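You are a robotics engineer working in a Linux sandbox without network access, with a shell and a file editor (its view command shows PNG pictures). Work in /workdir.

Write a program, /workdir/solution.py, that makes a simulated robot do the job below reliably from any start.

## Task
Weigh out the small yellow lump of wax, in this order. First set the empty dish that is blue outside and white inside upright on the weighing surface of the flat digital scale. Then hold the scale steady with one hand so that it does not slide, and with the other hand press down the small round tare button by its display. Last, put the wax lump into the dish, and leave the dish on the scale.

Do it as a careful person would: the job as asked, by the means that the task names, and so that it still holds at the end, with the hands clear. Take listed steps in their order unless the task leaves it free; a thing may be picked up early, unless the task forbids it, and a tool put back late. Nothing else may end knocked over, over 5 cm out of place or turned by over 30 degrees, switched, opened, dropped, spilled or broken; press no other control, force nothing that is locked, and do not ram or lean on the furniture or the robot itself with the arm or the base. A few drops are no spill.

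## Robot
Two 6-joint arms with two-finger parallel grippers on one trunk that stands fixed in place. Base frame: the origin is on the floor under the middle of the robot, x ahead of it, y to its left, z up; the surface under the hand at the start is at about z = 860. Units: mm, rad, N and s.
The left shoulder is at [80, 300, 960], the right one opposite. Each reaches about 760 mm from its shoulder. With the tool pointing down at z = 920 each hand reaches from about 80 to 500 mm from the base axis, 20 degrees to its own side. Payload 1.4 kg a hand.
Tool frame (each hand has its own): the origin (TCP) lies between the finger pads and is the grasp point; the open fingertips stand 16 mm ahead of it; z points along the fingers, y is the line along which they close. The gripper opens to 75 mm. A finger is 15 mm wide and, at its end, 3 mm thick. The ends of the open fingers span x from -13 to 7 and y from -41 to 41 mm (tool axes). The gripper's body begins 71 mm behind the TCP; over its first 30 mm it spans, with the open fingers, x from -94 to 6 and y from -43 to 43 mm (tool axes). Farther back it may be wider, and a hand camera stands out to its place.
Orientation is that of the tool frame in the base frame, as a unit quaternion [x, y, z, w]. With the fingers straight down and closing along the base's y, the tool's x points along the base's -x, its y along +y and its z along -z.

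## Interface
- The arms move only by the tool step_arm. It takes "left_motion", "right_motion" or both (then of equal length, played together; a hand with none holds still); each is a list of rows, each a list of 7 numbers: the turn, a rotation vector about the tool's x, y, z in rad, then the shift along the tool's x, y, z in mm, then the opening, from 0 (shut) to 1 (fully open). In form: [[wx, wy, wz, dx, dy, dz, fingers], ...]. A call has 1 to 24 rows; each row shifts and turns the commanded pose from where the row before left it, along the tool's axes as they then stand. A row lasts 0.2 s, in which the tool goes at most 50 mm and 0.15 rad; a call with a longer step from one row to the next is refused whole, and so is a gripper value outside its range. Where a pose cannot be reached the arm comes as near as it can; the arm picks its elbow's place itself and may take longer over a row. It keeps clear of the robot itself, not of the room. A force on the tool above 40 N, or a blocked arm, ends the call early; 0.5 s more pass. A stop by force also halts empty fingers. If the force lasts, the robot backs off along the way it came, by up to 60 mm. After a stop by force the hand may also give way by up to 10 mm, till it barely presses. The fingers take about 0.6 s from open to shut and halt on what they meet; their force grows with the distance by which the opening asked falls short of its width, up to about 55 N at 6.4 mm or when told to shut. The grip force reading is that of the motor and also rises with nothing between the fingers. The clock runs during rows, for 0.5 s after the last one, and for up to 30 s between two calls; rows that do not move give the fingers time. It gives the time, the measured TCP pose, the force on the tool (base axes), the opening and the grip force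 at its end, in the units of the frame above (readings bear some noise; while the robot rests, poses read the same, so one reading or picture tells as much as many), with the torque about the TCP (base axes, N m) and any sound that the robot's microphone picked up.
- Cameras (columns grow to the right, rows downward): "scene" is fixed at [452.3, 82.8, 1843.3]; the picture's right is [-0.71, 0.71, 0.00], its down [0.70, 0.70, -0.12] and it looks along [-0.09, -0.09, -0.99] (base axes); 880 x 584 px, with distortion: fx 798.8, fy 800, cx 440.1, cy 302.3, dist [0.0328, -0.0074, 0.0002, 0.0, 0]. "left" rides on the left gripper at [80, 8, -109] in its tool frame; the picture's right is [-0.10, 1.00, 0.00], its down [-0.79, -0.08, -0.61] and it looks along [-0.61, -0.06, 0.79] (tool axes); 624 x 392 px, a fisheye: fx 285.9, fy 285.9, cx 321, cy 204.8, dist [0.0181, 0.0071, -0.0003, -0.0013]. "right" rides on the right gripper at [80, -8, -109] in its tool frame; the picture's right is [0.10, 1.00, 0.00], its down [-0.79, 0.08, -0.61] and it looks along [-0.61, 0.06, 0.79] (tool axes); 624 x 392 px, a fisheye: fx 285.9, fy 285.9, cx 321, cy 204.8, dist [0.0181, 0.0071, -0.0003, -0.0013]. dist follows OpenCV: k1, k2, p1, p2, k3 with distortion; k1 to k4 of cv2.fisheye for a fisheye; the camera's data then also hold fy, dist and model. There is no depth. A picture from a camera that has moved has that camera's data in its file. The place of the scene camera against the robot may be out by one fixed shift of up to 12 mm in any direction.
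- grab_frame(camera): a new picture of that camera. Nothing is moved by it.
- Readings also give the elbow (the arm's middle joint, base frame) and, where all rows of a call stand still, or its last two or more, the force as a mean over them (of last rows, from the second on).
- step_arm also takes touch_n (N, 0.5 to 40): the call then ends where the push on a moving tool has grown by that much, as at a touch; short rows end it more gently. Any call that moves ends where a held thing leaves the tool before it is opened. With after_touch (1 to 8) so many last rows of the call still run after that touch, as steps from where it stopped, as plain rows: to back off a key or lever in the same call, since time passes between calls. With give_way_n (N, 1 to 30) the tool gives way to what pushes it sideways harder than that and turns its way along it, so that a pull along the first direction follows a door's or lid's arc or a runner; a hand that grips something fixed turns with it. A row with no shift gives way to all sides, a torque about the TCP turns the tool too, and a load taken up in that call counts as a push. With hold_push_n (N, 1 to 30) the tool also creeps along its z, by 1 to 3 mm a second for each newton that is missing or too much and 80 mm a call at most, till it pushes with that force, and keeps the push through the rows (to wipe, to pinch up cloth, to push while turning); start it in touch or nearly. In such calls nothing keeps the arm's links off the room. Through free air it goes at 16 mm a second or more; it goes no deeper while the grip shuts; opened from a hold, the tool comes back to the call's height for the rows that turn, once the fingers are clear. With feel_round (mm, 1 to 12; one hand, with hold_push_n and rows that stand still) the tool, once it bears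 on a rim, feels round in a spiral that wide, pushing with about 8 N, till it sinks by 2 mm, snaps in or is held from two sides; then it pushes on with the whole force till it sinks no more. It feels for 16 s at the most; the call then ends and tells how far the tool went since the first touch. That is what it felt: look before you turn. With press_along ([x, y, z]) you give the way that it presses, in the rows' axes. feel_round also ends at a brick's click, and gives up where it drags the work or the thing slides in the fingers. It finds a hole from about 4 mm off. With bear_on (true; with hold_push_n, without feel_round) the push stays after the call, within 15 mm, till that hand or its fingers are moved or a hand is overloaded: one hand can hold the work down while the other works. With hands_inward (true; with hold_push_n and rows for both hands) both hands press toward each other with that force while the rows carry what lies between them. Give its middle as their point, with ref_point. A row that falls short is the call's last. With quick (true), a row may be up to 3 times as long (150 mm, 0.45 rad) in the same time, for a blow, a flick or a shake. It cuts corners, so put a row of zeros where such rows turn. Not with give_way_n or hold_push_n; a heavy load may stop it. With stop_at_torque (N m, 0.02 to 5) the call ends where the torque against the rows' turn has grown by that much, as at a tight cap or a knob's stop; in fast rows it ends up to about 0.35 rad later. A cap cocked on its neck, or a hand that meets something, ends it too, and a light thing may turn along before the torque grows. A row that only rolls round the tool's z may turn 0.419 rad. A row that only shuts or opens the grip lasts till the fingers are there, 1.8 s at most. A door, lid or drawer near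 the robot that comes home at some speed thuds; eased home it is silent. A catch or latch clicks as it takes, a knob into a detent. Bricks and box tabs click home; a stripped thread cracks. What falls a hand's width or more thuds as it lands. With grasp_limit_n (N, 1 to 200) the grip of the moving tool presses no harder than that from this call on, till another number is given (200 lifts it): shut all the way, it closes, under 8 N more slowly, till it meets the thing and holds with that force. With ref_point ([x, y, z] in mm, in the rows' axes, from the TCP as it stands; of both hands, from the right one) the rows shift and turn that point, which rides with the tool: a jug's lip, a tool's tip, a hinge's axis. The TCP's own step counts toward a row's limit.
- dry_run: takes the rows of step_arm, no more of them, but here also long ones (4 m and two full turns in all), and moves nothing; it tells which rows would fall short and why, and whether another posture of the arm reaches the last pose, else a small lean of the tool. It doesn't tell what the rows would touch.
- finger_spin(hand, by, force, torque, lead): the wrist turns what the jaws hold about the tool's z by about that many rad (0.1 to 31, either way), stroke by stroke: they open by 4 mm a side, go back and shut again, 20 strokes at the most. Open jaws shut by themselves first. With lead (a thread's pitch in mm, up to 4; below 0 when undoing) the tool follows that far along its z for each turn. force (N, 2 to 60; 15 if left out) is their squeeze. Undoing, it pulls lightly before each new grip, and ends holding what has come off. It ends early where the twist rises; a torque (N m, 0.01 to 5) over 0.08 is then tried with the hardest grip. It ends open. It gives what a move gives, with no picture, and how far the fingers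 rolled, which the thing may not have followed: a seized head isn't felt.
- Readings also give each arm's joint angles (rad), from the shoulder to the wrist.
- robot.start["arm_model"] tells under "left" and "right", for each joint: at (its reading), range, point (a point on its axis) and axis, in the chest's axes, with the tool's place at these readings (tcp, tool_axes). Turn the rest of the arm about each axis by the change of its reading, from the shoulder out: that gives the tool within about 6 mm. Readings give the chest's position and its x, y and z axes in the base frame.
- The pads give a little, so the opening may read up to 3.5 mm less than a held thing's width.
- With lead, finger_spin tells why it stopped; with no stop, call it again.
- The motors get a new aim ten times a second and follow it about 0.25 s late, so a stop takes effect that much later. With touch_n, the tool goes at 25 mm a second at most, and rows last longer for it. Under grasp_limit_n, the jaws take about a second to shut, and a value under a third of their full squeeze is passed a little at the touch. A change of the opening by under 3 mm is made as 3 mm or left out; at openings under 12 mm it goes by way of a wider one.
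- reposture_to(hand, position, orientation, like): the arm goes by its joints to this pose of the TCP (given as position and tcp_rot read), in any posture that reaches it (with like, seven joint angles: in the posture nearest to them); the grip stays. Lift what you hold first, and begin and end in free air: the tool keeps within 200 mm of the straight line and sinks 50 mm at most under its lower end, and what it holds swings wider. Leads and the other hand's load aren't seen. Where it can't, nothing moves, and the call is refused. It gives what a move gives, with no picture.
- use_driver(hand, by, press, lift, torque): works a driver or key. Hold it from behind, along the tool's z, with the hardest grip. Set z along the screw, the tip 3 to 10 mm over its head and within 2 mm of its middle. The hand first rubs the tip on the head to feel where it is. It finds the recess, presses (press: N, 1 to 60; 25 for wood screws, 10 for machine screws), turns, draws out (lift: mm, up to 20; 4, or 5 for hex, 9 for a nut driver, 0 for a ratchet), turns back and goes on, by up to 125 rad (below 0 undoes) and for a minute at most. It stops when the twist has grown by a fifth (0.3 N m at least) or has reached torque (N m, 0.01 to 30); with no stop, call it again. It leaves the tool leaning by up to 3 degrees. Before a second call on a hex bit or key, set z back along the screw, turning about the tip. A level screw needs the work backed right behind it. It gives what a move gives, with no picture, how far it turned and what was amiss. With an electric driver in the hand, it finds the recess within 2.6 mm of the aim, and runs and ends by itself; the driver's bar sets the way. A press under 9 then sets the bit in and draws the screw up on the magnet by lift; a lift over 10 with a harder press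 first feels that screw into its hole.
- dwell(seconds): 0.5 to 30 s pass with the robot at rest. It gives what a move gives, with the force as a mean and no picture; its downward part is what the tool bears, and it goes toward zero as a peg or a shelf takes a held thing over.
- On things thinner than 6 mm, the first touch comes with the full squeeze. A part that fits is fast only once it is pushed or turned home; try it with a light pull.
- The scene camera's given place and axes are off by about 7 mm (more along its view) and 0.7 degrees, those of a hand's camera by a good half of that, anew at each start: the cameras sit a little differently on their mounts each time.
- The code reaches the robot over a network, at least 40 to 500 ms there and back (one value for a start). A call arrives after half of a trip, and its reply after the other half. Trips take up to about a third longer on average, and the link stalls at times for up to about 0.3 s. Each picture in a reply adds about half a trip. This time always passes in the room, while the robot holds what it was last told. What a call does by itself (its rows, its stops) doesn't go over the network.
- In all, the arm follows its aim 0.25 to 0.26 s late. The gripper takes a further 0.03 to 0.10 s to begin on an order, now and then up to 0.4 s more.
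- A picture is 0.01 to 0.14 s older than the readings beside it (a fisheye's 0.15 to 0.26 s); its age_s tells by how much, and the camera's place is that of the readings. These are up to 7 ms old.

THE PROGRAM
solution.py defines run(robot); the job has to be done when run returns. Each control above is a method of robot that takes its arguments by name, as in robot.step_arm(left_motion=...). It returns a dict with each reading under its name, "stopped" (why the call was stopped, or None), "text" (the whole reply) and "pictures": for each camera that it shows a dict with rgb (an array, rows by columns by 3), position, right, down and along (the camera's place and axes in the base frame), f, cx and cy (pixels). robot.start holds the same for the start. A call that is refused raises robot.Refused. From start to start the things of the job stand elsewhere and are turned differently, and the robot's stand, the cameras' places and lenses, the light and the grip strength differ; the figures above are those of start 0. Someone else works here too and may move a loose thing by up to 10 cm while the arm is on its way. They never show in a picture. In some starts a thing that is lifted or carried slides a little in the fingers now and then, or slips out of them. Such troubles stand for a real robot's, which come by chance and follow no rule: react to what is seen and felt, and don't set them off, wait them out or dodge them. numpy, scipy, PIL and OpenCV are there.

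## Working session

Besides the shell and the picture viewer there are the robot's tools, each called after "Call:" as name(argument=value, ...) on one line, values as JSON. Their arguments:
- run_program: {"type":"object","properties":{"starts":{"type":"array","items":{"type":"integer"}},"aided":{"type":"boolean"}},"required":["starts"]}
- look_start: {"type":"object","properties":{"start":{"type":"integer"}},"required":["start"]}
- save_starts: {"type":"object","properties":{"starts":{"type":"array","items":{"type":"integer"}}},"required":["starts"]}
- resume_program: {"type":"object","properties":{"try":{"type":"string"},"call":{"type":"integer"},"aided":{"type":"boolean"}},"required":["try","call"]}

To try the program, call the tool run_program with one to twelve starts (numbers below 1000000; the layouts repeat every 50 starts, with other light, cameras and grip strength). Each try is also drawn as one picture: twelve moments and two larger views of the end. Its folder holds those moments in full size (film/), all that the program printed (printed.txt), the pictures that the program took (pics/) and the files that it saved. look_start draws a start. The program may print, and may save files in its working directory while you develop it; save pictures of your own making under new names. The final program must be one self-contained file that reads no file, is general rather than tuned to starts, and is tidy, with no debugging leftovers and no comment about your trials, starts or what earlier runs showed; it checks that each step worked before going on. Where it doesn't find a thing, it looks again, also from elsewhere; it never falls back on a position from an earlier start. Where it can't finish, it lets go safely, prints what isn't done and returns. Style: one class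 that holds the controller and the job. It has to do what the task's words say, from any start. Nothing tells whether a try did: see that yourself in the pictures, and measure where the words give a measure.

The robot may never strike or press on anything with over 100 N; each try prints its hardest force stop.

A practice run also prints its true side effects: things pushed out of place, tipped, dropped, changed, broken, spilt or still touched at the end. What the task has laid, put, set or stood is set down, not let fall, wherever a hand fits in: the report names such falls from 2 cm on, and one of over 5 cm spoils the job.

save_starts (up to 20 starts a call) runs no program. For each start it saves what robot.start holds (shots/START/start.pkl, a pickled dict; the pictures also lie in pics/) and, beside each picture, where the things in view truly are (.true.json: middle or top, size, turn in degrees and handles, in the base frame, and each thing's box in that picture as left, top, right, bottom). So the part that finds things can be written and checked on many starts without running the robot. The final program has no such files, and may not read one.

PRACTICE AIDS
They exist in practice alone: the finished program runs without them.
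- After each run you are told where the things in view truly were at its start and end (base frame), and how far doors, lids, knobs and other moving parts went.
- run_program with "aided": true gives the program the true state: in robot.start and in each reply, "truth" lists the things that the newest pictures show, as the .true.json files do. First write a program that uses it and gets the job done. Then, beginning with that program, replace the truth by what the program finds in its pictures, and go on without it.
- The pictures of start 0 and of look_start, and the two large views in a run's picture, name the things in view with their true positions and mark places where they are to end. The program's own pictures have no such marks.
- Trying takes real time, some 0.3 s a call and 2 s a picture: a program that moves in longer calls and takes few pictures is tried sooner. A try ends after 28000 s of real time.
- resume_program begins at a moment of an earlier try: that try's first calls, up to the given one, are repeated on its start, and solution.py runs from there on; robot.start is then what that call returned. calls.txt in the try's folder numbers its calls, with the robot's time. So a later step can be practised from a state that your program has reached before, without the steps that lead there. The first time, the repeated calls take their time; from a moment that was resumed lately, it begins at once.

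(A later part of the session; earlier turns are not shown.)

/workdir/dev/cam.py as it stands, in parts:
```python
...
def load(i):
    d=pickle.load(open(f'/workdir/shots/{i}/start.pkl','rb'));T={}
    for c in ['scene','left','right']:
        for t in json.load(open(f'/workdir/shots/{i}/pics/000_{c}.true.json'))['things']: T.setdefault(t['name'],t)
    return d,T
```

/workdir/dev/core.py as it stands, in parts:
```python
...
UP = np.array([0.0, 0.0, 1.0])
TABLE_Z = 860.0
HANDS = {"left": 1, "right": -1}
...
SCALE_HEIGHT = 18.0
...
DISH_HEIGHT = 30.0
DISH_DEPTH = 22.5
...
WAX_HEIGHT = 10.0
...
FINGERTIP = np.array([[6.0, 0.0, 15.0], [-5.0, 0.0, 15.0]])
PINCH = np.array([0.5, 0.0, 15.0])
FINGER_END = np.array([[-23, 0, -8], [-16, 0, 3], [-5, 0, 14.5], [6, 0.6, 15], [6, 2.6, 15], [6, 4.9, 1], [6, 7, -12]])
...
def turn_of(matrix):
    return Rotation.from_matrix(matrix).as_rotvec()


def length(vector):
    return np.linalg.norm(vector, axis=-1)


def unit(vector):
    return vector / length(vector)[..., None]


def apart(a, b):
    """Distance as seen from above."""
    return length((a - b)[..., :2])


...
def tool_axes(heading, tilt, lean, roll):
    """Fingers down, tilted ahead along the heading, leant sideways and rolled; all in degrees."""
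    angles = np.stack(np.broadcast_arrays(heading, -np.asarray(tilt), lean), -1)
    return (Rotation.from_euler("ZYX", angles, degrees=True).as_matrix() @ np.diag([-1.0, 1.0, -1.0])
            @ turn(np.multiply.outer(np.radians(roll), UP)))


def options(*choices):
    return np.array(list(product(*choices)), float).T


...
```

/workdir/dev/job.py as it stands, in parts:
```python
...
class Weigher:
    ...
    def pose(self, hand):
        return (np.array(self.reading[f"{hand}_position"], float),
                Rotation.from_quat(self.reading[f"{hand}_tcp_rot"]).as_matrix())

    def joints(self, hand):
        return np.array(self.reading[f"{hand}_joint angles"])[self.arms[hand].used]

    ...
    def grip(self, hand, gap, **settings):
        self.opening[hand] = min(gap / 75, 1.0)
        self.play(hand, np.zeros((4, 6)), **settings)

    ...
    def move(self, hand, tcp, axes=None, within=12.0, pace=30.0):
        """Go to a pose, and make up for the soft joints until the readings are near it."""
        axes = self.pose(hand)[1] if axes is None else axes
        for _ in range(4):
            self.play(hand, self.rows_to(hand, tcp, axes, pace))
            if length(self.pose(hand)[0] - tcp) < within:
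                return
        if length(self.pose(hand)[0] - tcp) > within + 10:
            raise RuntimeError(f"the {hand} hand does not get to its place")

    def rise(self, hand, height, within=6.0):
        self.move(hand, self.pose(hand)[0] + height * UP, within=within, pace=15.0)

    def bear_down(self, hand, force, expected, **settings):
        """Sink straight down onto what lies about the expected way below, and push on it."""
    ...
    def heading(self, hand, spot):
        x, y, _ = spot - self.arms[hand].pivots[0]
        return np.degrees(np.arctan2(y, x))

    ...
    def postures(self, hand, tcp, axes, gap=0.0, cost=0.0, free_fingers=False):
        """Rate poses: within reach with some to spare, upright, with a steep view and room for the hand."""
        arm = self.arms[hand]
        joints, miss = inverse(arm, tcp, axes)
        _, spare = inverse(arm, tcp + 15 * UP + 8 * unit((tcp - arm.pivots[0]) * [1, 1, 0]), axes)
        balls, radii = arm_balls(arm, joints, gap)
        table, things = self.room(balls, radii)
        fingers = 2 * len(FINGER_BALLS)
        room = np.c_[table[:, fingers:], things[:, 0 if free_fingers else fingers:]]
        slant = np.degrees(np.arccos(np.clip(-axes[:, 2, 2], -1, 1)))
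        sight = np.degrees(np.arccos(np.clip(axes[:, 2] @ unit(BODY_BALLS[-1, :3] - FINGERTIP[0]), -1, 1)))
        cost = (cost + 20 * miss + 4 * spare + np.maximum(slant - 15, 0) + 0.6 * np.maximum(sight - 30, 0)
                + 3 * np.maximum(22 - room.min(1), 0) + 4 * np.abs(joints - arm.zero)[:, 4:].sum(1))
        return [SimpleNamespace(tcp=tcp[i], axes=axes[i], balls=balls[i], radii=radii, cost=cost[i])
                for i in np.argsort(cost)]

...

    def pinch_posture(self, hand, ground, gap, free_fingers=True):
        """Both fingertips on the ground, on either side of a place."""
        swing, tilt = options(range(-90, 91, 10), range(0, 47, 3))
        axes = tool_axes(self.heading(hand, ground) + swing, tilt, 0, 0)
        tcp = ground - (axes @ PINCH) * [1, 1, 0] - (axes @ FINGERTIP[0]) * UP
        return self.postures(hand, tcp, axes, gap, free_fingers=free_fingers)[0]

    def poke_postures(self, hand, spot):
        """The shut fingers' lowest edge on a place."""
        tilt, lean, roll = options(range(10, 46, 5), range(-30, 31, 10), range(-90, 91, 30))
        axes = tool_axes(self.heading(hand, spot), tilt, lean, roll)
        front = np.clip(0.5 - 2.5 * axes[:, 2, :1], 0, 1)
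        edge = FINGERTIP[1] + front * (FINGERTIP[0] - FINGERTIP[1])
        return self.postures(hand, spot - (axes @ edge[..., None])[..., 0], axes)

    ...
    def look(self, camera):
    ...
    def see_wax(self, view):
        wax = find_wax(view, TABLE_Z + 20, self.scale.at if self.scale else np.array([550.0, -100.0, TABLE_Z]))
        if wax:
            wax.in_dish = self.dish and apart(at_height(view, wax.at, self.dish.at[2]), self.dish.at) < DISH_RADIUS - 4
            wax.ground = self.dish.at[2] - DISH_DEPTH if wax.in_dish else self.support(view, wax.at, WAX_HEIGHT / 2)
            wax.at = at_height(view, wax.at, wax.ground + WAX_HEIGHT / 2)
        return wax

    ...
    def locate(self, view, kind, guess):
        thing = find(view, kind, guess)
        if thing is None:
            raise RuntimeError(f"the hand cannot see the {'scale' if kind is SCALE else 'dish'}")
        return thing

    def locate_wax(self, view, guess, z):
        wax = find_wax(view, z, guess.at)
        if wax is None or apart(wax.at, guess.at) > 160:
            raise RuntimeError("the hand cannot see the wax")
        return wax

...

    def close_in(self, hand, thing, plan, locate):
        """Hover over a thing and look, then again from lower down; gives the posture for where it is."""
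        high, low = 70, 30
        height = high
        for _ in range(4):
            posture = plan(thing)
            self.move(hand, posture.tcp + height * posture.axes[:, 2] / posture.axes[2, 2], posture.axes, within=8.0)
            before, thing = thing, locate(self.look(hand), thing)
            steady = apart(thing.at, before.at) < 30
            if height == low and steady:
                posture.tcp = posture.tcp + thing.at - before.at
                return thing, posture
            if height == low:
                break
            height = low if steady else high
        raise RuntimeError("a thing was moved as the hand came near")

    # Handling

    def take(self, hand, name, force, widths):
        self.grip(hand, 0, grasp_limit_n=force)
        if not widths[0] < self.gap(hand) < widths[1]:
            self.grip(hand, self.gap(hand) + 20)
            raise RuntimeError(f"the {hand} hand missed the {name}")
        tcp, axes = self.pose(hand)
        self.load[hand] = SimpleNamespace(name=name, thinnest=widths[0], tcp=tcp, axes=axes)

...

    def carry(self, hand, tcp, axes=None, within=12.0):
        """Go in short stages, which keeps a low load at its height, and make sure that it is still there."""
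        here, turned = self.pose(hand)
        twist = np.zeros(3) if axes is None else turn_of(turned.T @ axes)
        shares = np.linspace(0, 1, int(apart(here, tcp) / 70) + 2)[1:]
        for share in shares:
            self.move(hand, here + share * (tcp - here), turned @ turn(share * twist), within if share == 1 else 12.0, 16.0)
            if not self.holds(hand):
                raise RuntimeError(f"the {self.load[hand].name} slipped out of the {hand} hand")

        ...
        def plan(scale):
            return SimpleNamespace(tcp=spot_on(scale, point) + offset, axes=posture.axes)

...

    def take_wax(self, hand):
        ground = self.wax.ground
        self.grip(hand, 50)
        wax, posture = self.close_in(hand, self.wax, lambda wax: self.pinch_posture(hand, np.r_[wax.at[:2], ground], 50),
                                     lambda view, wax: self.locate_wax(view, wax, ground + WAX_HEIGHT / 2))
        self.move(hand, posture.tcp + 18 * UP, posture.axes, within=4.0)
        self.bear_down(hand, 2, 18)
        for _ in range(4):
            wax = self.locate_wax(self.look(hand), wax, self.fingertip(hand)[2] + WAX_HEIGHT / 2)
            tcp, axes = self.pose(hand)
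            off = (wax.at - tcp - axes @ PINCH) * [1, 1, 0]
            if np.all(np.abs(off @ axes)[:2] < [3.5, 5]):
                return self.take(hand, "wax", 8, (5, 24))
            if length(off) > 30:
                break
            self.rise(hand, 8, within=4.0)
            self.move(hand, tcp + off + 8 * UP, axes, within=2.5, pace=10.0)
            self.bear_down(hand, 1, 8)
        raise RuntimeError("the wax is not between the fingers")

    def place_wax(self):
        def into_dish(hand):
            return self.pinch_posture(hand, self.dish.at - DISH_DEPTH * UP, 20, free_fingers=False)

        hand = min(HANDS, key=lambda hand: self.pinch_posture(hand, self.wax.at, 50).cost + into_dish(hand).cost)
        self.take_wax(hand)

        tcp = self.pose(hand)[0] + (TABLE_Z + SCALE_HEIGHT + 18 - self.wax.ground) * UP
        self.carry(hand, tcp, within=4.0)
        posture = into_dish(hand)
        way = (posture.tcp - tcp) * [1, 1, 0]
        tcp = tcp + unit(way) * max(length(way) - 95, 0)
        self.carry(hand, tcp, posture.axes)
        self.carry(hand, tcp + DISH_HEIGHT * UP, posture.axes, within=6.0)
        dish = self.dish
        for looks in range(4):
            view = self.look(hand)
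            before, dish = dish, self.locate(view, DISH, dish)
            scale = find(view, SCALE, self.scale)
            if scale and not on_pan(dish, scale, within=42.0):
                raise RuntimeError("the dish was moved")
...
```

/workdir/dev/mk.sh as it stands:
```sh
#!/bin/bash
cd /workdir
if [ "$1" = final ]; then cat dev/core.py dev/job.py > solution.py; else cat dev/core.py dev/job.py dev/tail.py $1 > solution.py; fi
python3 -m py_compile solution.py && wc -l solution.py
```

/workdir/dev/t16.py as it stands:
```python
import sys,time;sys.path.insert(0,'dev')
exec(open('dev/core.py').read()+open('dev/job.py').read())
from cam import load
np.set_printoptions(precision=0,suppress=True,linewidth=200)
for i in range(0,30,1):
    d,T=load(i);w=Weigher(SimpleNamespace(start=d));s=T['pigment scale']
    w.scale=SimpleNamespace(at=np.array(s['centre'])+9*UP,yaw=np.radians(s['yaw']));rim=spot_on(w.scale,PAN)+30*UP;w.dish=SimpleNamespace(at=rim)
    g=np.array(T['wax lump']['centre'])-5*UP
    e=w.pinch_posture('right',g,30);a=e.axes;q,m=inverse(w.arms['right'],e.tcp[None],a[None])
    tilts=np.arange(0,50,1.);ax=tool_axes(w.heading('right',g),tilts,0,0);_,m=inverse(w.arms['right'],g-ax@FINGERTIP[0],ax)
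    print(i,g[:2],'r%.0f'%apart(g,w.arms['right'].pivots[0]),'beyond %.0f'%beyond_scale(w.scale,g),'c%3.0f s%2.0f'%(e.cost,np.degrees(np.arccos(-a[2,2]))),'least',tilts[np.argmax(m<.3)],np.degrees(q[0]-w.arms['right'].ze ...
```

Call:
run_program(starts=[8,15,29], aided=true)

```text
start 8: the program crashed; ended at 40 s after 22 calls; force stops 0; side effects: none; picture: runs/011_start8/film.png
truly, at the start (base frame, mm): weighing dish middle [510.0, 272.0, 875.0], turned -105.0 degrees; pigment scale pan top [617.0, 9.0, 878.0], turned -95.0 degrees; pigment scale middle [599.0, 10.0, 869.0], turned -95.0 degrees; pigment scale tare button middle [509.0, -38.0, 879.0], slid to -0.0 (shut 0.0, open 2.0); wax lump middle [671.0, -196.0, 865.0], turned 53.0 degrees; pestle middle [557.0, 829.0, 954.0], turned -34.0 degrees; mortar middle [586.0, 810.0, 905.0], turned -60.0 degrees; recipe card middle [530.0, -680.0, 860.0], its own corners [[488.0, -619.0, 860.0], [497.0, -746.0, 860.0], [572.0, -741.0, 860.0], [563.0, -614.0, 860.0]], 100% lying open; white tissue middle [797.0, -174.0, 861.0], its own corners [[768.0, -100.0, 861.0], [727.0, -212.0, 860.0], [825.0, -248.0, 860.0], [866.0, -136.0, 862.0]], 100% lying open; batch stamp middle [680.0, -620.0, 899.0], turned -90.0 degrees; lilac tissue middle [799.0, -153.0, 860.0], its own corners [[777.0, -76.0, 860.0], [726.0, -184.0, 860.0], [821.0, -229.0, 860.0], [872.0, -121.0, 860.0]], 100% lying open; porcelain muller middle [735.0, 660.0, 911.0], turned -90.0 degrees
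truly, at the end (base frame, mm): weighing dish middle [510.0, 272.0, 875.0], turned -105.0 degrees; pigment scale pan top [617.0, 9.0, 878.0], turned -95.0 degrees; pigment scale middle [599.0, 10.0, 869.0], turned -95.0 degrees; pigment scale tare button middle [509.0, -38.0, 879.0], slid to -0.0 (shut 0.0, open 2.0); wax lump middle [682.0, -188.0, 865.0], turned 42.0 degrees; white tissue middle [797.0, -174.0, 861.0], its own corners [[768.0, -100.0, 861.0], [727.0, -212.0, 860.0], [825.0, -248.0, 860.0], [866.0, -136.0, 862.0]], 100% lying open; lilac tissue middle [799.0, -153.0, 860.0], its own corners [[777.0, -76.0, 860.0], [726.0, -184.0, 860.0], [821.0, -229.0, 860.0], [872.0, -121.0, 860.0]], 100% lying open; pencil middle [821.0, -92.0, 863.0], turned 157.0 degrees; red pigment jar middle [832.0, -33.0, 917.0], turned -90.0 degrees; ochre pigment jar middle [894.0, -78.0, 918.0], turned -90.0 degrees; dried dye root middle [906.0, -83.0, 951.0], turned -115.0 degrees; birch painting panel middle [830.0, -420.0, 869.0], turned -94.0 degrees; dried dye root middle [912.0, -88.0, 952.0], turned -119.0 degrees; red-stained jar lid middle [797.0, 63.0, 865.0], turned 90.0 degrees; violet pigment jar middle [870.0, 42.0, 917.0], turned -90.0 degrees; magenta pigment jar middle [935.0, -16.0, 917.0], turned -90.0 degrees
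truly, parts that move: pigment scale tare button slides from 0 (shut) to 2 (open) mm: -0 at the start, -0 to -0 on the way, -0 at the end
slant 37 tipz 856.6 touch-hover [11.8  1.4 -5.9]
aim 2 u 2.1 v 0.3 Traceback (most recent call last):
  File "<frozen runpy>", line 203, in _run_module_as_main
  File "<frozen runpy>", line 88, in _run_code
  File "solution.py", line 1017, in run
    W.grip(hand,0,grasp_limit_n=8); g=W.gap(hand); t1=truth(); print('gap',g,'hand %.0f'%((W.fingertip(hand)-tip)@ahead),'wax %.0f'%((t1-t0)@ahead),end=' ')
    ~~~~~~^^^^^^^^^^^^^^^^^^^^^^^^
  File "solution.py", line 519, in grip
    self.play(hand, np.zeros((4, 6)), **settings)
    ~~~~~~~~~^^^^^^^^^^^^^^^^^^^^^^^^^^^^^^^^^^^^
  File "solution.py", line 515, in play
    raise RuntimeError(f"the {hand} hand was stopped ({self.reading['stopped']})")
RuntimeError: the right hand was stopped (stopped in row 1 (right hand): the held thing left the tool; the commanded pose is now the measured one)

start 15: the program crashed; ended at 115 s after 70 calls; force stops 0; side effects: none; picture: runs/011_start15/film.png
truly, at the start (base frame, mm): weighing dish middle [641.0, 167.0, 875.0], turned -143.0 degrees; pigment scale pan top [606.0, -73.0, 878.0], turned -64.0 degrees; pigment scale middle [590.0, -81.0, 869.0], turned -64.0 degrees; pigment scale tare button middle [537.0, -169.0, 879.0], slid to -0.0 (shut 0.0, open 2.0); wax lump middle [640.0, -247.0, 865.0], turned -164.0 degrees; white tissue middle [797.0, -224.0, 861.0], its own corners [[768.0, -150.0, 861.0], [727.0, -262.0, 860.0], [825.0, -298.0, 860.0], [866.0, -186.0, 862.0]], 100% lying open; lilac tissue middle [799.0, -203.0, 860.0], its own corners [[777.0, -126.0, 860.0], [726.0, -234.0, 860.0], [821.0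, -279.0, 860.0], [872.0, -171.0, 860.0]], 100% lying open; pigment spoon middle [800.0, 275.0, 867.0], turned 5.0 degrees; granite grinding slab middle [815.0, 435.0, 870.0], turned -87.0 degrees; recipe card middle [530.0, -730.0, 860.0], its own corners [[488.0, -669.0, 860.0], [497.0, -796.0, 860.0], [572.0, -791.0, 860.0], [563.0, -664.0, 860.0]], 100% lying open
truly, at the end (base frame, mm): weighing dish middle [641.0, 167.0, 875.0], turned -143.0 degrees; pigment scale pan top [606.0, -73.0, 878.0], turned -64.0 degrees; pigment scale middle [590.0, -81.0, 869.0], turned -64.0 degrees; pigment scale tare button middle [537.0, -169.0, 879.0], slid to -0.0 (shut 0.0, open 2.0); wax lump middle [658.0, -254.0, 865.0], turned 144.0 degrees; white tissue middle [797.0, -224.0, 861.0], its own corners [[768.0, -150.0, 861.0], [727.0, -262.0, 860.0], [825.0, -298.0, 860.0], [866.0, -186.0, 862.0]], 100% lying open; lilac tissue middle [799.0, -203.0, 860.0], its own corners [[777.0, -126.0, 860.0], [726.0, -234.0, 860.0], [821.0, -279.0, 860.0], [872.0, -171.0, 860.0]], 100% lying open; pencil middle [821.0, -142.0, 863.0], turned 157.0 degrees; red pigment jar middle [832.0, -83.0, 917.0], turned -90.0 degrees; ochre pigment jar middle [894.0, -128.0, 918.0], turned -90.0 degrees; birch painting panel middle [830.0, -470.0, 869.0], turned -94.0 degrees; dried dye root middle [902.0, -132.0, 951.0], turned -141.0 degrees; dried dye root middle [906.0, -133.0, 951.0], turned -115.0 degrees; dried dye root middle [912.0, -138.0, 952.0], turned -119.0 degrees; red-stained jar lid middle [797.0, 13.0, 865.0], turned 90.0 degrees; dried dye root middle [918.0, -138.0, 951.0], turned -111.0 degrees
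truly, parts that move: pigment scale tare button slides from 0 (shut) to 2 (open) mm: -0 at the start, -0 to -0 on the way, -0 at the end
slant 30 tipz 864.3 touch-hover [-4.1 -0.3  1.8]
aim 2 u 1.4 v -1.8 gap 15.3 hand 1 wax 1 lifted 15.3 
aim -1 u 3.2 v -0.4 gap 15.0 hand 1 wax 1 lifted 15.0 
aim -4 u -1.6 v 3.2 gap 15.0 hand 0 wax 1 lifted 15.0 
aim -7 u -8.6 v 0.2 gap 0.7 hand 1 wax -9 
aim 4 u 2.2 v -0.2 Traceback (most recent call last):
  File "<frozen runpy>", line 203, in _run_module_as_main
  File "<frozen runpy>", line 88, in _run_code
  File "solution.py", line 1017, in run
    W.grip(hand,0,grasp_limit_n=8); g=W.gap(hand); t1=truth(); print('gap',g,'hand %.0f'%((W.fingertip(hand)-tip)@ahead),'wax %.0f'%((t1-t0)@ahead),end=' ')
    ~~~~~~^^^^^^^^^^^^^^^^^^^^^^^^
  File "solution.py", line 519, in grip
    self.play(hand, np.zeros((4, 6)), **settings)
    ~~~~~~~~~^^^^^^^^^^^^^^^^^^^^^^^^^^^^^^^^^^^^
  File "solution.py", line 515, in play
    raise RuntimeError(f"the {hand} hand was stopped ({self.reading['stopped']})")
RuntimeError: the right hand was stopped (stopped in row 3 (right hand): the held thing left the tool; the commanded pose is now the measured one)

start 29: the program ran to its end; ended at 178 s after 128 calls; force stops 0; side effects: none; picture: runs/011_start29/film.png
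truly, at the start (base frame, mm): weighing dish middle [558.0, 194.0, 875.0], turned 159.0 degrees; pigment scale pan top [534.0, -100.0, 878.0], turned -69.0 degrees; pigment scale middle [517.0, -107.0, 869.0], turned -69.0 degrees; pigment scale tare button middle [457.0, -189.0, 879.0], slid to -0.0 (shut 0.0, open 2.0); wax lump middle [613.0, -264.0, 865.0], turned 64.0 degrees; white tissue middle [747.0, -224.0, 861.0], its own corners [[718.0, -150.0, 861.0], [677.0, -262.0, 860.0], [775.0, -298.0, 860.0], [816.0, -186.0, 862.0]], 100% lying open; lilac tissue middle [749.0, -203.0, 860.0], its own corners [[727.0, -126.0, 860.0], [676.0, -234.0, 860.0], [771.0, -279.0, 860.0], [822.0, -171.0, 860.0]], 100% lying open; pigment spoon middle [750.0, 275.0, 867.0], turned 5.0 degrees; granite grinding slab middle [765.0, 435.0, 870.0], turned -87.0 degrees; pencil middle [771.0, -142.0, 863.0], turned 157.0 degrees; navy jar lid middle [784.0, 131.0, 865.0], turned -90.0 degrees; birch painting panel middle [780.0, -470.0, 869.0], turned -94.0 degrees; porcelain muller middle [685.0, 610.0, 911.0], turned -90.0 degrees; batch stamp middle [630.0, -670.0, 899.0], turned -90.0 degrees; recipe card middle [480.0, -730.0, 860.0], its own corners [[438.0, -669.0, 860.0], [447.0, -796.0, 860.0], [522.0, -791.0, 860.0], [513.0, -664.0, 860.0]], 100% lying open; red pigment jar middle [782.0, -83.0, 917.0], turned -90.0 degrees
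truly, at the end (base frame, mm): weighing dish middle [558.0, 194.0, 875.0], turned 159.0 degrees; pigment scale pan top [534.0, -100.0, 878.0], turned -69.0 degrees; pigment scale middle [517.0, -107.0, 869.0], turned -69.0 degrees; pigment scale tare button middle [457.0, -189.0, 879.0], slid to -0.0 (shut 0.0, open 2.0); wax lump middle [657.0, -266.0, 865.0], turned 68.0 degrees; white tissue middle [747.0, -224.0, 861.0], its own corners [[718.0, -150.0, 861.0], [677.0, -262.0, 860.0], [775.0, -298.0, 860.0], [816.0, -186.0, 862.0]], 100% lying open; lilac tissue middle [749.0, -203.0, 860.0], its own corners [[727.0, -126.0, 860.0], [676.0, -234.0, 860.0], [771.0, -279.0, 860.0], [822.0, -171.0, 860.0]], 100% lying open; pencil middle [771.0, -142.0, 863.0], turned 157.0 degrees; red pigment jar middle [782.0, -83.0, 917.0], turned -90.0 degrees; ochre pigment jar middle [844.0, -128.0, 918.0], turned -90.0 degrees; birch painting panel middle [780.0, -470.0, 869.0], turned -94.0 degrees; dried dye root middle [856.0, -133.0, 951.0], turned -115.0 degrees; dried dye root middle [862.0, -138.0, 952.0], turned -119.0 degrees; red-stained jar lid middle [747.0, 13.0, 865.0], turned 90.0 degrees; magenta pigment jar middle [885.0, -66.0, 917.0], turned -90.0 degrees; violet pigment jar middle [820.0, -8.0, 917.0], turned -90.0 degrees
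truly, parts that move: pigment scale tare button slides from 0 (shut) to 2 (open) mm: -0 at the start, -0 to -0 on the way, -0 at the end
slant 25 tipz 856.9 touch-hover [ 7.5  1.3 -5.6]
aim 2 u 2.3 v 2.0 gap 14.5 hand 1 wax 1 lost lifted 1.0 
aim -1 u -0.2 v -0.7 gap 16.5 hand 1 wax -0 lifted 16.5 
aim -4 u -1.6 v -0.4 gap 16.8 hand 3 wax 3 lifted 16.8 
aim -7 u -10.7 v 0.5 gap 0.0 hand 2 wax -4 
aim 4 u 1.6 v 1.0 gap 0.0 hand 4 wax 11 
aim 7 u 9.7 v 1.4 gap 0.8 hand 1 wax 9 
aim 10 u 13.7 v 0.4 gap 0.0 hand 1 wax 0 
aim 0 u -4.2 v -1.3 gap 16.8 hand 1 wax 0 lifted 16.8
```

```bash
cd /workdir; python3 - <<'E'
s=open('dev/core.py').read()
s=s.replace("PINCH = np.array([0.5, 0.0, 15.0])","PINCH = np.array([-0.5, 0.0, 7.0])")
open('dev/core.py','w').write(s)
s=open('dev/job.py').read()
def rep(a,b):
    global s
    assert s.count(a)==1,(s.count(a),a)
    s=s.replace(a,b)
def between(a,b,new):
    global s
    i=s.index(a);j=s.index(b,i);s=s[:i]+new+s[j:]
rep("""            if length(self.pose(hand)[0] - tcp) < within:
                return
        if length(self.pose(hand)[0] - tcp) > within + 10:
""","""            here = self.pose(hand)[0]
            if apart(here, tcp) < within and abs(here[2] - tcp[2]) < max(within, 6):
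                return
        if length(here - tcp) > within + 12:
""")
rep("4 * np.abs(joints - arm.zero)[:, 4:].sum(1))","4 * np.abs(joints - self.joints(hand))[:, 4:].sum(1))")
between("    def pinch_posture(","    def poke_postures",'''    def pinch_posture(self, hand, ground, gap, in_dish=False):
        """Both fingertips on the ground, on either side of a place. Tilted ahead, less of the pads comes low."""
        swing, tilt = options(range(-120, 121, 10), range(0 if in_dish else -24, 47, 3))
        axes = tool_axes(self.heading(hand, ground) + swing, tilt, 0, 0)
        tcp = ground - (axes @ PINCH) * [1, 1, 0] - np.outer((axes[:, 2] @ FINGERTIP.T).min(1), UP)
        return self.postures(hand, tcp, axes, gap, 0.3 * np.maximum(tilt, 0), free_fingers=not in_dish)[0]

''')
between("    def close_in(","    # Handling",'''    def close_in(self, hand, thing, plan, locate):
        """Hover over a thing and look, then again from lower down; gives the posture for where it is."""
        def hover(height):
            back = posture.axes[:, 2] / posture.axes[2, 2]
            self.move(hand, posture.tcp + height * back, posture.axes, within=8.0)
            found = locate(self.look(hand), thing)
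            return found, found.at - thing.at

        posture = plan(thing)
        for _ in range(3):
            thing, change = hover(70)
            before, posture = posture, plan(thing)
            if length(change[:2]) < 35 and length(turn_of(posture.axes.T @ before.axes)) < 0.6:
                thing, change = hover(30)
                posture.tcp = posture.tcp + change
                if length(change[:2]) < 25:
                    return thing, posture
                break
        raise RuntimeError("a thing was moved as the hand came near")

''')
rep("within if share == 1 else 12.0, 16.0)","within if share == 1 else 8.0, 16.0)")
rep("def carry(self, hand, tcp, axes=None, within=12.0):","def carry(self, hand, tcp, axes=None, within=8.0):")
between("    def take_wax(","        dish = self.dish\n",'''    def take_wax(self, hand):
        """Set the fingertips down round the lump, check from there that it lies between the pads, and pinch it."""
        ground = self.wax.ground
        self.grip(hand, 40)
        wax, posture = self.close_in(hand, self.wax, lambda wax: self.pinch_posture(hand, np.r_[wax.at[:2], ground], 40),
                                     lambda view, wax: self.locate_wax(view, wax, ground + WAX_HEIGHT / 2))
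        over = posture.tcp + 16 * UP
        for allowed in (2.5, 2.5, 3.0, 3.5, 4.0):
            self.move(hand, over, posture.axes, within=2.5, pace=10.0)
            over = self.pose(hand)[0]
            self.bear_down(hand, 1, 16)
            self.grip(hand, 27)
            tcp, axes = self.pose(hand)
            wax = self.locate_wax(self.look(hand), wax, tcp[2] + min(FINGERTIP @ axes[2]))
            off = (wax.at - tcp - axes @ PINCH) * [1, 1, 0]
            if abs(np.cross(off, axes[:, 1])[2]) < allowed and abs(off @ axes[:, 1]) < 5:
                self.take(hand, "wax", 8, (8, 24))
                self.carry(hand, tcp + 12 * UP)
                return self.grip(hand, 0)
            if length(off) > 30:
                break
            over = np.r_[(over + off)[:2], tcp[2] + 14]
            self.grip(hand, 40)
            self.rise(hand, 14)
        raise RuntimeError("the wax is not between the fingers")

    def place_wax(self):
        def into_dish(hand):
            return self.pinch_posture(hand, self.dish.at - DISH_DEPTH * UP, 20, in_dish=True)

        hand = min(HANDS, key=lambda hand: self.pinch_posture(hand, self.wax.at, 40).cost + into_dish(hand).cost)
        self.take_wax(hand)

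        tcp = self.load[hand].tcp + (TABLE_Z + SCALE_HEIGHT + 18 - self.wax.ground) * UP
        self.carry(hand, tcp, within=4.0)
        posture = into_dish(hand)
        way = (posture.tcp - tcp) * [1, 1, 0]
        tcp = tcp + unit(way) * max(length(way) - 85, 0)
        self.carry(hand, tcp, posture.axes)
        self.carry(hand, tcp + DISH_HEIGHT * UP, posture.axes, within=6.0)
''')
open('dev/job.py','w').write(s)
E
sed -i "s/e=w.pinch_posture('right',g,30)/e=w.pinch_posture('right',g,40);f=w.pinch_posture('right',rim-22.5*UP,20,True)/; s/'c%3.0f s%2.0f'%(e.cost,np.degrees(np.arccos(-a\[2,2\])))/'c%3.0f t%3.0f rel c%3.0f t%3.0f'%(e.cost,np.degrees(np.arcsin(-a[2,0])),f.cost,np.degrees(np.arcsin(-f.axes[2,0])))/" dev/t16.py; time python3 dev/t16.py
```

```text
0 [ 504. -311.] r444 beyond 204 c  2 t -0 rel c 31 t 24 least 0.0 [-0. -9.]
1 [ 539. -276.] r479 beyond 78 c  6 t -3 rel c 31 t 24 least 7.0 [  3. -83.]
2 [ 510. -244.] r453 beyond 81 c  3 t  3 rel c 63 t 39 least 1.0 [-0.  0.]
3 [ 479. -275.] r420 beyond 123 c  0 t -3 rel c 42 t 27 least 0.0 [0. 0.]
4 [ 450. -206.] r401 beyond 111 c  0 t -3 rel c 43 t 30 least 0.0 [0. 0.]
5 [ 436. -369.] r382 beyond 138 c  0 t -9 rel c 14 t 15 least 0.0 [-0.  0.]
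6 [ 599. -236.] r543 beyond 118 c 12 t-18 rel c 26 t 21 least 21.0 [  17. -111.]
7 [ 481. -244.] r425 beyond 123 c  0 t -3 rel c 54 t 36 least 0.0 [0. 0.]
8 [ 671. -196.] r620 beyond 114 c 62 t 39 rel c 75 t 45 least 37.0 [-0.  0.]
9 [ 458. -293.] r398 beyond 148 c  0 t -3 rel c 34 t 24 least 0.0 [-0.  0.]
10 [ 534. -157.] r495 beyond 34 c  8 t -3 rel c 43 t 30 least 10.0 [ -3. 104.]
11 [ 545. -278.] r486 beyond 106 c  7 t -3 rel c 48 t 33 least 8.0 [  3. -94.]
12 [ 612. -271.] r553 beyond 64 c 18 t-24 rel c 27 t 21 least 23.0 [-23. 111.]
13 [ 584. -190.] r536 beyond 78 c  9 t-15 rel c 48 t 33 least 19.0 [  14. -112.]
14 [ 413. -210.] r364 beyond 64 c  1 t -3 rel c 37 t 27 least 0.0 [ 1. -8.]
15 [ 640. -247.] r582 beyond 86 c 48 t 33 rel c 54 t 36 least 29.0 [0. 0.]
16 [ 562. -219.] r509 beyond 144 c  8 t -6 rel c 54 t 36 least 13.0 [   5. -103.]
17 [ 524. -306.] r464 beyond 176 c  5 t -0 rel c 54 t 36 least 3.0 [ 0. 56.]
18 [ 599. -404.] r549 beyond 143 c 15 t-21 rel c  6 t -0 least 22.0 [-19. 111.]
19 [ 583. -185.] r536 beyond 31 c 45 t 21 rel c  1 t -0 least 19.0 [ 4. 10.]
20 [ 505. -377.] r452 beyond 186 c  3 t -0 rel c 48 t 33 least 0.0 [ -0. -36.]
21 [ 597. -214.] r544 beyond 87 c 12 t-18 rel c 17 t 15 least 21.0 [  17. -111.]
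22 [ 500. -407.] r453 beyond 164 c  3 t -0 rel c  5 t -0 least 1.0 [  0. -36.]
23 [ 435. -208.] r386 beyond 94 c  0 t -6 rel c 19 t 15 least 0.0 [-0.  0.]
24 [ 587. -214.] r534 beyond 29 c 40 t-15 rel c  8 t -0 least 19.0 [-14. 112.]
25 [ 462. -249.] r405 beyond 66 c  0 t -6 rel c 31 t 24 least 0.0 [0. 0.]
26 [ 490. -175.] r448 beyond 57 c  3 t -0 rel c 48 t 33 least 0.0 [-0. 28.]
27 [ 571. -383.] r518 beyond 198 c  8 t-15 rel c 26 t 21 least 15.0 [  14. -101.]
28 [ 509. -243.] r452 beyond 126 c  3 t -0 rel c 78 t 45 least 1.0 [ -0. -36.]
29 [ 613. -264.] r554 beyond 96 c 18 t-24 rel c 22 t 18 least 23.0 [-23. 111.]
real	0m12.147s
user	0m12.126s
sys	0m0.486s
```

```bash
cd /workdir; dev/mk.sh
```

```text
1008 solution.py
```

Call:
run_program(starts=[8,19,29,24], aided=true)

```text
start 8: the program ran to its end; ended at 314 s after 145 calls; force stops 0; side effects: none; picture: runs/012_start8/film.png
truly, at the start (base frame, mm): weighing dish middle [510.0, 272.0, 875.0], turned -105.0 degrees; pigment scale pan top [617.0, 9.0, 878.0], turned -95.0 degrees; pigment scale middle [599.0, 10.0, 869.0], turned -95.0 degrees; pigment scale tare button middle [509.0, -38.0, 879.0], slid to -0.0 (shut 0.0, open 2.0); wax lump middle [671.0, -196.0, 865.0], turned 53.0 degrees; pestle middle [557.0, 829.0, 954.0], turned -34.0 degrees; mortar middle [586.0, 810.0, 905.0], turned -60.0 degrees; recipe card middle [530.0, -680.0, 860.0], its own corners [[488.0, -619.0, 860.0], [497.0, -746.0, 860.0], [572.0, -741.0, 860.0], [563.0, -614.0, 860.0]], 100% lying open; white tissue middle [797.0, -174.0, 861.0], its own corners [[768.0, -100.0, 861.0], [727.0, -212.0, 860.0], [825.0, -248.0, 860.0], [866.0, -136.0, 862.0]], 100% lying open; batch stamp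 middle [680.0, -620.0, 899.0], turned -90.0 degrees; lilac tissue middle [799.0, -153.0, 860.0], its own corners [[777.0, -76.0, 860.0], [726.0, -184.0, 860.0], [821.0, -229.0, 860.0], [872.0, -121.0, 860.0]], 100% lying open; porcelain muller middle [735.0, 660.0, 911.0], turned -90.0 degrees
truly, at the end (base frame, mm): weighing dish middle [627.0, 1.0, 893.0], turned -148.0 degrees; pigment scale pan top [617.0, 8.0, 878.0], turned -95.0 degrees; pigment scale middle [599.0, 10.0, 869.0], turned -95.0 degrees; pigment scale tare button middle [509.0, -38.0, 879.0], slid to -0.0 (shut 0.0, open 2.0); wax lump middle [632.0, 2.0, 891.0], turned 89.0 degrees; recipe card middle [530.0, -680.0, 860.0], its own corners [[488.0, -619.0, 860.0], [497.0, -746.0, 860.0], [572.0, -741.0, 860.0], [563.0, -614.0, 860.0]], 100% lying open; batch stamp middle [680.0, -620.0, 899.0], turned -90.0 degrees; ink pad middle [580.0, -850.0, 868.0], turned -90.0 degrees
truly, parts that move: pigment scale tare button slides from 0 (shut) to 2 (open) mm: -0 at the start, -0 to 2 on the way, -0 at the end
Trouble: a thing was moved as the hand came near.
Trouble: the right hand missed the wax.
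Trouble: the right hand was stopped (stopped in row 3 (right hand): the held thing left the tool; the commanded pose is now the measured one).
The wax is weighed out.

start 19: the program ran to its end; ended at 181 s after 79 calls; force stops 0; side effects: none; picture: runs/012_start19/film.png
truly, at the start (base frame, mm): weighing dish middle [417.0, 44.0, 875.0], turned 32.0 degrees; pigment scale pan top [459.0, -164.0, 878.0], turned -87.0 degrees; pigment scale middle [441.0, -165.0, 869.0], turned -87.0 degrees; pigment scale tare button middle [358.0, -224.0, 879.0], slid to -0.0 (shut 0.0, open 2.0); wax lump middle [583.0, -185.0, 865.0], turned -53.0 degrees; white tissue middle [697.0, -274.0, 861.0], its own corners [[668.0, -200.0, 861.0], [627.0, -312.0, 860.0], [725.0, -348.0, 860.0], [766.0, -236.0, 862.0]], 100% lying open; lilac tissue middle [699.0, -253.0, 860.0], its own corners [[677.0, -176.0, 860.0], [626.0, -284.0, 860.0], [721.0, -329.0, 860.0], [772.0, -221.0, 860.0]], 100% lying open; granite grinding slab middle [715.0, 385.0, 870.0], turned -87.0 degrees; pigment spoon middle [700.0, 225.0, 867.0], turned 5.0 degrees; pencil middle [721.0, -192.0, 863.0], turned 157.0 degrees; porcelain muller middle [635.0, 560.0, 911.0], turned -90.0 degrees; red pigment jar middle [732.0, -133.0, 917.0], turned -90.0 degrees; red-stained jar lid middle [697.0, -37.0, 865.0], turned 90.0 degrees; birch painting panel middle [730.0, -520.0, 869.0], turned -94.0 degrees; navy jar lid middle [734.0, 81.0, 865.0], turned -90.0 degrees; ochre pigment jar middle [794.0, -178.0, 918.0], turned -90.0 degrees
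truly, at the end (base frame, mm): weighing dish middle [465.0, -173.0, 893.0], turned 4.0 degrees; pigment scale pan top [459.0, -164.0, 878.0], turned -87.0 degrees; pigment scale middle [441.0, -165.0, 869.0], turned -87.0 degrees; pigment scale tare button middle [358.0, -224.0, 879.0], slid to -0.0 (shut 0.0, open 2.0); wax lump middle [446.0, -171.0, 891.0], turned 54.0 degrees; pestle middle [457.0, 729.0, 954.0], turned -34.0 degrees; mortar middle [486.0, 710.0, 905.0], turned -60.0 degrees; recipe card middle [430.0, -780.0, 860.0], its own corners [[388.0, -719.0, 860.0], [397.0, -846.0, 860.0], [472.0, -841.0, 860.0], [463.0, -714.0, 860.0]], 100% lying open; porcelain muller middle [635.0, 560.0, 911.0], turned -90.0 degrees; batch stamp middle [580.0, -720.0, 899.0], turned -90.0 degrees; birch painting panel middle [730.0, -520.0, 869.0], turned -94.0 degrees; granite grinding slab middle [715.0, 385.0, 870.0], turned -87.0 degrees
truly, parts that move: pigment scale tare button slides from 0 (shut) to 2 (open) mm: -0 at the start, -0 to 2 on the way, -0 at the end
Trouble: the right hand was stopped (stopped in row 12 (right hand): the held thing left the tool; the commanded pose is now the measured one).
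The wax is weighed out.

start 29: the program ran to its end; ended at 223 s after 101 calls; force stops 0; side effects: none; picture: runs/012_start29/film.png
truly, at the start (base frame, mm): weighing dish middle [558.0, 194.0, 875.0], turned 159.0 degrees; pigment scale pan top [534.0, -100.0, 878.0], turned -69.0 degrees; pigment scale middle [517.0, -107.0, 869.0], turned -69.0 degrees; pigment scale tare button middle [457.0, -189.0, 879.0], slid to -0.0 (shut 0.0, open 2.0); wax lump middle [613.0, -264.0, 865.0], turned 64.0 degrees; white tissue middle [747.0, -224.0, 861.0], its own corners [[718.0, -150.0, 861.0], [677.0, -262.0, 860.0], [775.0, -298.0, 860.0], [816.0, -186.0, 862.0]], 100% lying open; lilac tissue middle [749.0, -203.0, 860.0], its own corners [[727.0, -126.0, 860.0], [676.0, -234.0, 860.0], [771.0, -279.0, 860.0], [822.0, -171.0, 860.0]], 100% lying open; pigment spoon middle [750.0, 275.0, 867.0], turned 5.0 degrees; granite grinding slab middle [765.0, 435.0, 870.0], turned -87.0 degrees; pencil middle [771.0, -142.0, 863.0], turned 157.0 degrees; navy jar lid middle [784.0, 131.0, 865.0], turned -90.0 degrees; birch painting panel middle [780.0, -470.0, 869.0], turned -94.0 degrees; porcelain muller middle [685.0, 610.0, 911.0], turned -90.0 degrees; batch stamp middle [630.0, -670.0, 899.0], turned -90.0 degrees; recipe card middle [480.0, -730.0, 860.0], its own corners [[438.0, -669.0, 860.0], [447.0, -796.0, 860.0], [522.0, -791.0, 860.0], [513.0, -664.0, 860.0]], 100% lying open; red pigment jar middle [782.0, -83.0, 917.0], turned -90.0 degrees
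truly, at the end (base frame, mm): weighing dish middle [541.0, -111.0, 893.0], turned 122.0 degrees; pigment scale pan top [534.0, -101.0, 878.0], turned -69.0 degrees; pigment scale middle [517.0, -107.0, 869.0], turned -69.0 degrees; pigment scale tare button middle [457.0, -190.0, 879.0], slid to -0.0 (shut 0.0, open 2.0); wax lump middle [556.0, -107.0, 891.0], turned -155.0 degrees; recipe card middle [480.0, -730.0, 860.0], its own corners [[438.0, -669.0, 860.0], [447.0, -796.0, 860.0], [522.0, -791.0, 860.0], [513.0, -664.0, 860.0]], 100% lying open; mortar middle [536.0, 760.0, 905.0], turned -60.0 degrees; porcelain muller middle [685.0, 610.0, 911.0], turned -90.0 degrees; ink pad middle [530.0, -900.0, 868.0], turned -90.0 degrees
truly, parts that move: pigment scale tare button slides from 0 (shut) to 2 (open) mm: -0 at the start, -0 to 2 on the way, -0 at the end
Trouble: the left hand was stopped (stopped in row 8 (left hand): the held thing left the tool; the commanded pose is now the measured one).
The wax is weighed out.

start 24: the program ran to its end; ended at 442 s after 160 calls; force stops 0; side effects: none; picture: runs/012_start24/film.png
truly, at the start (base frame, mm): weighing dish middle [489.0, 241.0, 875.0], turned 62.0 degrees; pigment scale pan top [493.0, -100.0, 878.0], turned -90.0 degrees; pigment scale middle [475.0, -100.0, 869.0], turned -90.0 degrees; pigment scale tare button middle [389.0, -155.0, 879.0], slid to -0.0 (shut 0.0, open 2.0); wax lump middle [587.0, -214.0, 865.0], turned 156.0 degrees; white tissue middle [697.0, -274.0, 861.0], its own corners [[668.0, -200.0, 861.0], [627.0, -312.0, 860.0], [725.0, -348.0, 860.0], [766.0, -236.0, 862.0]], 100% lying open; lilac tissue middle [699.0, -253.0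, 860.0], its own corners [[677.0, -176.0, 860.0], [626.0, -284.0, 860.0], [721.0, -329.0, 860.0], [772.0, -221.0, 860.0]], 100% lying open; granite grinding slab middle [715.0, 385.0, 870.0], turned -87.0 degrees; pigment spoon middle [700.0, 225.0, 867.0], turned 5.0 degrees; pencil middle [721.0, -192.0, 863.0], turned 157.0 degrees; porcelain muller middle [635.0, 560.0, 911.0], turned -90.0 degrees; red pigment jar middle [732.0, -133.0, 917.0], turned -90.0 degrees; red-stained jar lid middle [697.0, -37.0, 865.0], turned 90.0 degrees; birch painting panel middle [730.0, -520.0, 869.0], turned -94.0 degrees; navy jar lid middle [734.0, 81.0, 865.0], turned -90.0 degrees; ochre pigment jar middle [794.0, -178.0, 918.0], turned -90.0 degrees
truly, at the end (base frame, mm): weighing dish middle [494.0, -108.0, 893.0], turned 32.0 degrees; pigment scale pan top [493.0, -100.0, 878.0], turned -90.0 degrees; pigment scale middle [475.0, -100.0, 869.0], turned -90.0 degrees; pigment scale tare button middle [389.0, -155.0, 879.0], slid to -0.0 (shut 0.0, open 2.0); wax lump middle [587.0, -214.0, 865.0], turned 156.0 degrees; recipe card middle [430.0, -780.0, 860.0], its own corners [[388.0, -719.0, 860.0], [397.0, -846.0, 860.0], [472.0, -841.0, 860.0], [463.0, -714.0, 860.0]], 100% lying open; batch stamp middle [580.0, -720.0, 899.0], turned -90.0 degrees; granite grinding slab middle [715.0, 385.0, 870.0], turned -87.0 degrees
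truly, parts that move: pigment scale tare button slides from 0 (shut) to 2 (open) mm: -0 at the start, -0 to 2 on the way, -0 at the end
Trouble: the hand cannot see the wax.
Trouble: the hand cannot see the wax.
Trouble: the hand cannot see the wax.
Trouble: the hand cannot see the wax.
Trouble: the hand cannot see the wax.
Trouble: the hand cannot see the wax.
Trouble: the hand cannot see the wax.
Not done: put the wax into the dish.
```

```bash
cd /workdir; awk '/^place_wax/{c++} c==1' runs/012_start24/trace.txt | grep -v "fit \|has_dish" | cut -c1-200 | head -24; echo; grep -B7 -A3 "left the tool" runs/012_start19/trace.txt | cut -c1-200; echo; grep -B9 -A12 "left the tool" runs/012_start29/trace.txt | grep -v "fit \|has_dish"| cut -c1-200
```

```text
place_wax 
  pinch_posture  -> <tcp=[ 580.3 -229.4  879.8] axes=R(slant 45 hd -45 x[-0.5  0.5 -0.7]) cost=1238.39>
  pinch_posture  -> <tcp=[ 488.6 -122.4  900.9] axes=R(slant 39 hd -45 x[-0.6  0.5 -0.6]) cost=60.07>
  pinch_posture  -> <tcp=[ 583.5 -235.5  880.7] axes=R(slant 24 hd 77 x[0.2 0.9 0.4]) cost=38.15>
  pinch_posture  -> <tcp=[ 492.2 -126.2  900.5] axes=R(slant 0 hd 0 x[ 0.4 -0.9  0. ]) cost=6.56>
      #56 t143.6 r 4  [ 302.2 -520.9  963.4] F [-1.4  3.2 -1.6] g 40.0 0.1  
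  pinch_posture  -> <tcp=[ 583.6 -235.2  875.8] axes=R(slant 21 hd 77 x[0.2 0.9 0.4]) cost=36.49>
    move right [ 577.7 -261.4  945.8] R(slant 21 hd 77 x[0.2 0.9 0.4]) {'within': 8.0}
      #57 t148.6 r 20  [ 574.1 -263.4  946.9] F [-4.3  0.   0. ] g 40.0 0.1  
      #58 look right [('g dish', [494.0, -108.0, 893.0], 0), ('x lump', [587.0, -214.0, 865.0], 0), (' scale', [475.0, -100.0, 869.0], 0), ('button', [389.0, -155.0, 879.0], -0.0)]
  find_wax  -> <at=[ 588.1 -211.8  865. ] yaw=0.00>
  pinch_posture  -> <tcp=[ 587.2 -210.8  875.8] axes=R(slant 15 hd -51 x[ 0.6 -0.7  0.3]) cost=78.08>
    move right [ 575.3 -196.3  945.8] R(slant 15 hd -51 x[ 0.6 -0.7  0.3]) {'within': 8.0}
      #59 t153.6 r 24  [ 573.7 -225.3  941.9] F [ 6.6 -1.   0.4] g 40.0 0.1  
      #60 t156.2 r 9  [ 565.6 -228.3  942.1] F [ 1.  -0.5 -1.6] g 40.0 0.1  
      #61 t160.2 r 24  [ 567.7 -213.   945.3] F [ 8.  -1.2 -0.2] g 40.0 0.2  
      #62 t162.2 r 6  [ 562.5 -213.8  947.2] F [-1.9  1.9 -2.1] g 40.0 0.0  
      #63 t166.3 r 24  [ 567.1 -205.6  949.4] F [ 9.9 -1.6  0. ] g 40.0 0.1  
      #64 t168.3 r 6  [ 564.1 -206.6  949.7] F [ 0.4  0.5 -1.5] g 40.0 0.0  
      #65 t172.2 r 24  [ 566.6 -203.   952.2] F [ 9.6 -1.9  1.4] g 40.0 0.0  
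      #66 t174.2 r 6  [ 565.2 -204.9  952.9] F [ 4.1 -1.2  0.5] g 40.0 0.0  
      #67 look right [('g dish', [494.0, -108.0, 893.0], 0), ('x lump', [587.0, -214.0, 865.0], 0), (' scale', [475.0, -100.0, 869.0], 0), ('button', [389.0, -155.0, 879.0], -0.0)]
  find_wax  -> None
withdraw 

      tip in thing [-9.2 25.7 45.1]
  fit SCALE -> <at=[ 754.4 -486.   873.9] yaw=3.10 mark=0.33 share=0.39>
      tip in thing [ 301.4 -305.6   47.3]
    move right [ 466.8 -163.   914.7] R(slant 0 hd 21 x[-1.   0.2 -0. ]) 4.00 16.00 
      #75 t171.4 r 5  [ 468.8 -163.8  915.4] F [-5.7 -2.1 -1.2] g 13.3 6.0  
set_down right 13 
bear_down right 1 13 
      #76 t174.2 r 14 {'hold_push_n': 1} [ 470.5 -162.7  902.7] F [-0.4  0.1  0. ] g 0.0 7.2 stopped in row 12 (right hand): the held thing left the tool; the commanded pose is now the measured one 
withdraw 
    move right [ 470.  -162.8  955. ] 
      #77 t175.8 r 5  [ 469.  -163.6  957.4] F [ 2.1  0.8 -1. ] g 0.0 7.4  

      tip in thing [-31.8  16.4 -12.2]
      #15 t32.9 l 4 {'grasp_limit_n': 25} [519.7 205.  898.8] F [-3.8  0.7  0.3] g 3.8 28.3  
    move left [519.7 205.  936.8] R(slant 27 hd -13 x[ 0.2  1.  -0. ]) 4.00 16.00 
      #16 t34.6 l 6  [514.9 207.5 928.6] F [-0.7  0.4 -2.7] g 3.8 28.3  
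      #17 t35.8 l 3  [521.3 203.1 940.2] F [ 3.4  0.3 -1.1] g 3.8 28.3  
  rim_posture  -> <tcp=[516.1 -66.8 907. ] axes=R(slant 26 hd -39 x[ 0.6  0.8 -0. ]) cost=16.95>
    move left [520.  135.6 939.4] R(slant 27 hd -19 x[ 0.3  0.9 -0. ]) 8.00 16.00 
      #18 t38.5 l 8  [522.1 137.8 945.7] F [1.4 0.  0.1] g 0.0 31.5 stopped in row 8 (left hand): the held thing left the tool; the commanded pose is now the measured one 
withdraw 
    move left [300. 520. 965.] R(slant 12 hd 40 x[-0.7 -0.6 -0.2]) 
      #19 t43.8 l 24  [361.3 414.6 959.3] F [-6.  -2.  -3.7] g 0.0 30.5  
      #20 t47.2 l 14  [300.8 519.1 965.8] F [-2.5 -2.7 -2.7] g 0.0 31.3  
survey scale dish 
      #21 look scene [('g dish', [541.0, 136.0, 875.0], 0), ('x lump', [613.0, -264.0, 865.0], 0), (' scale', [517.0, -107.0, 869.0], 0), ('button', [457.0, -189.0, 879.0], -0.0)]
  text_width  -> 29.00
```

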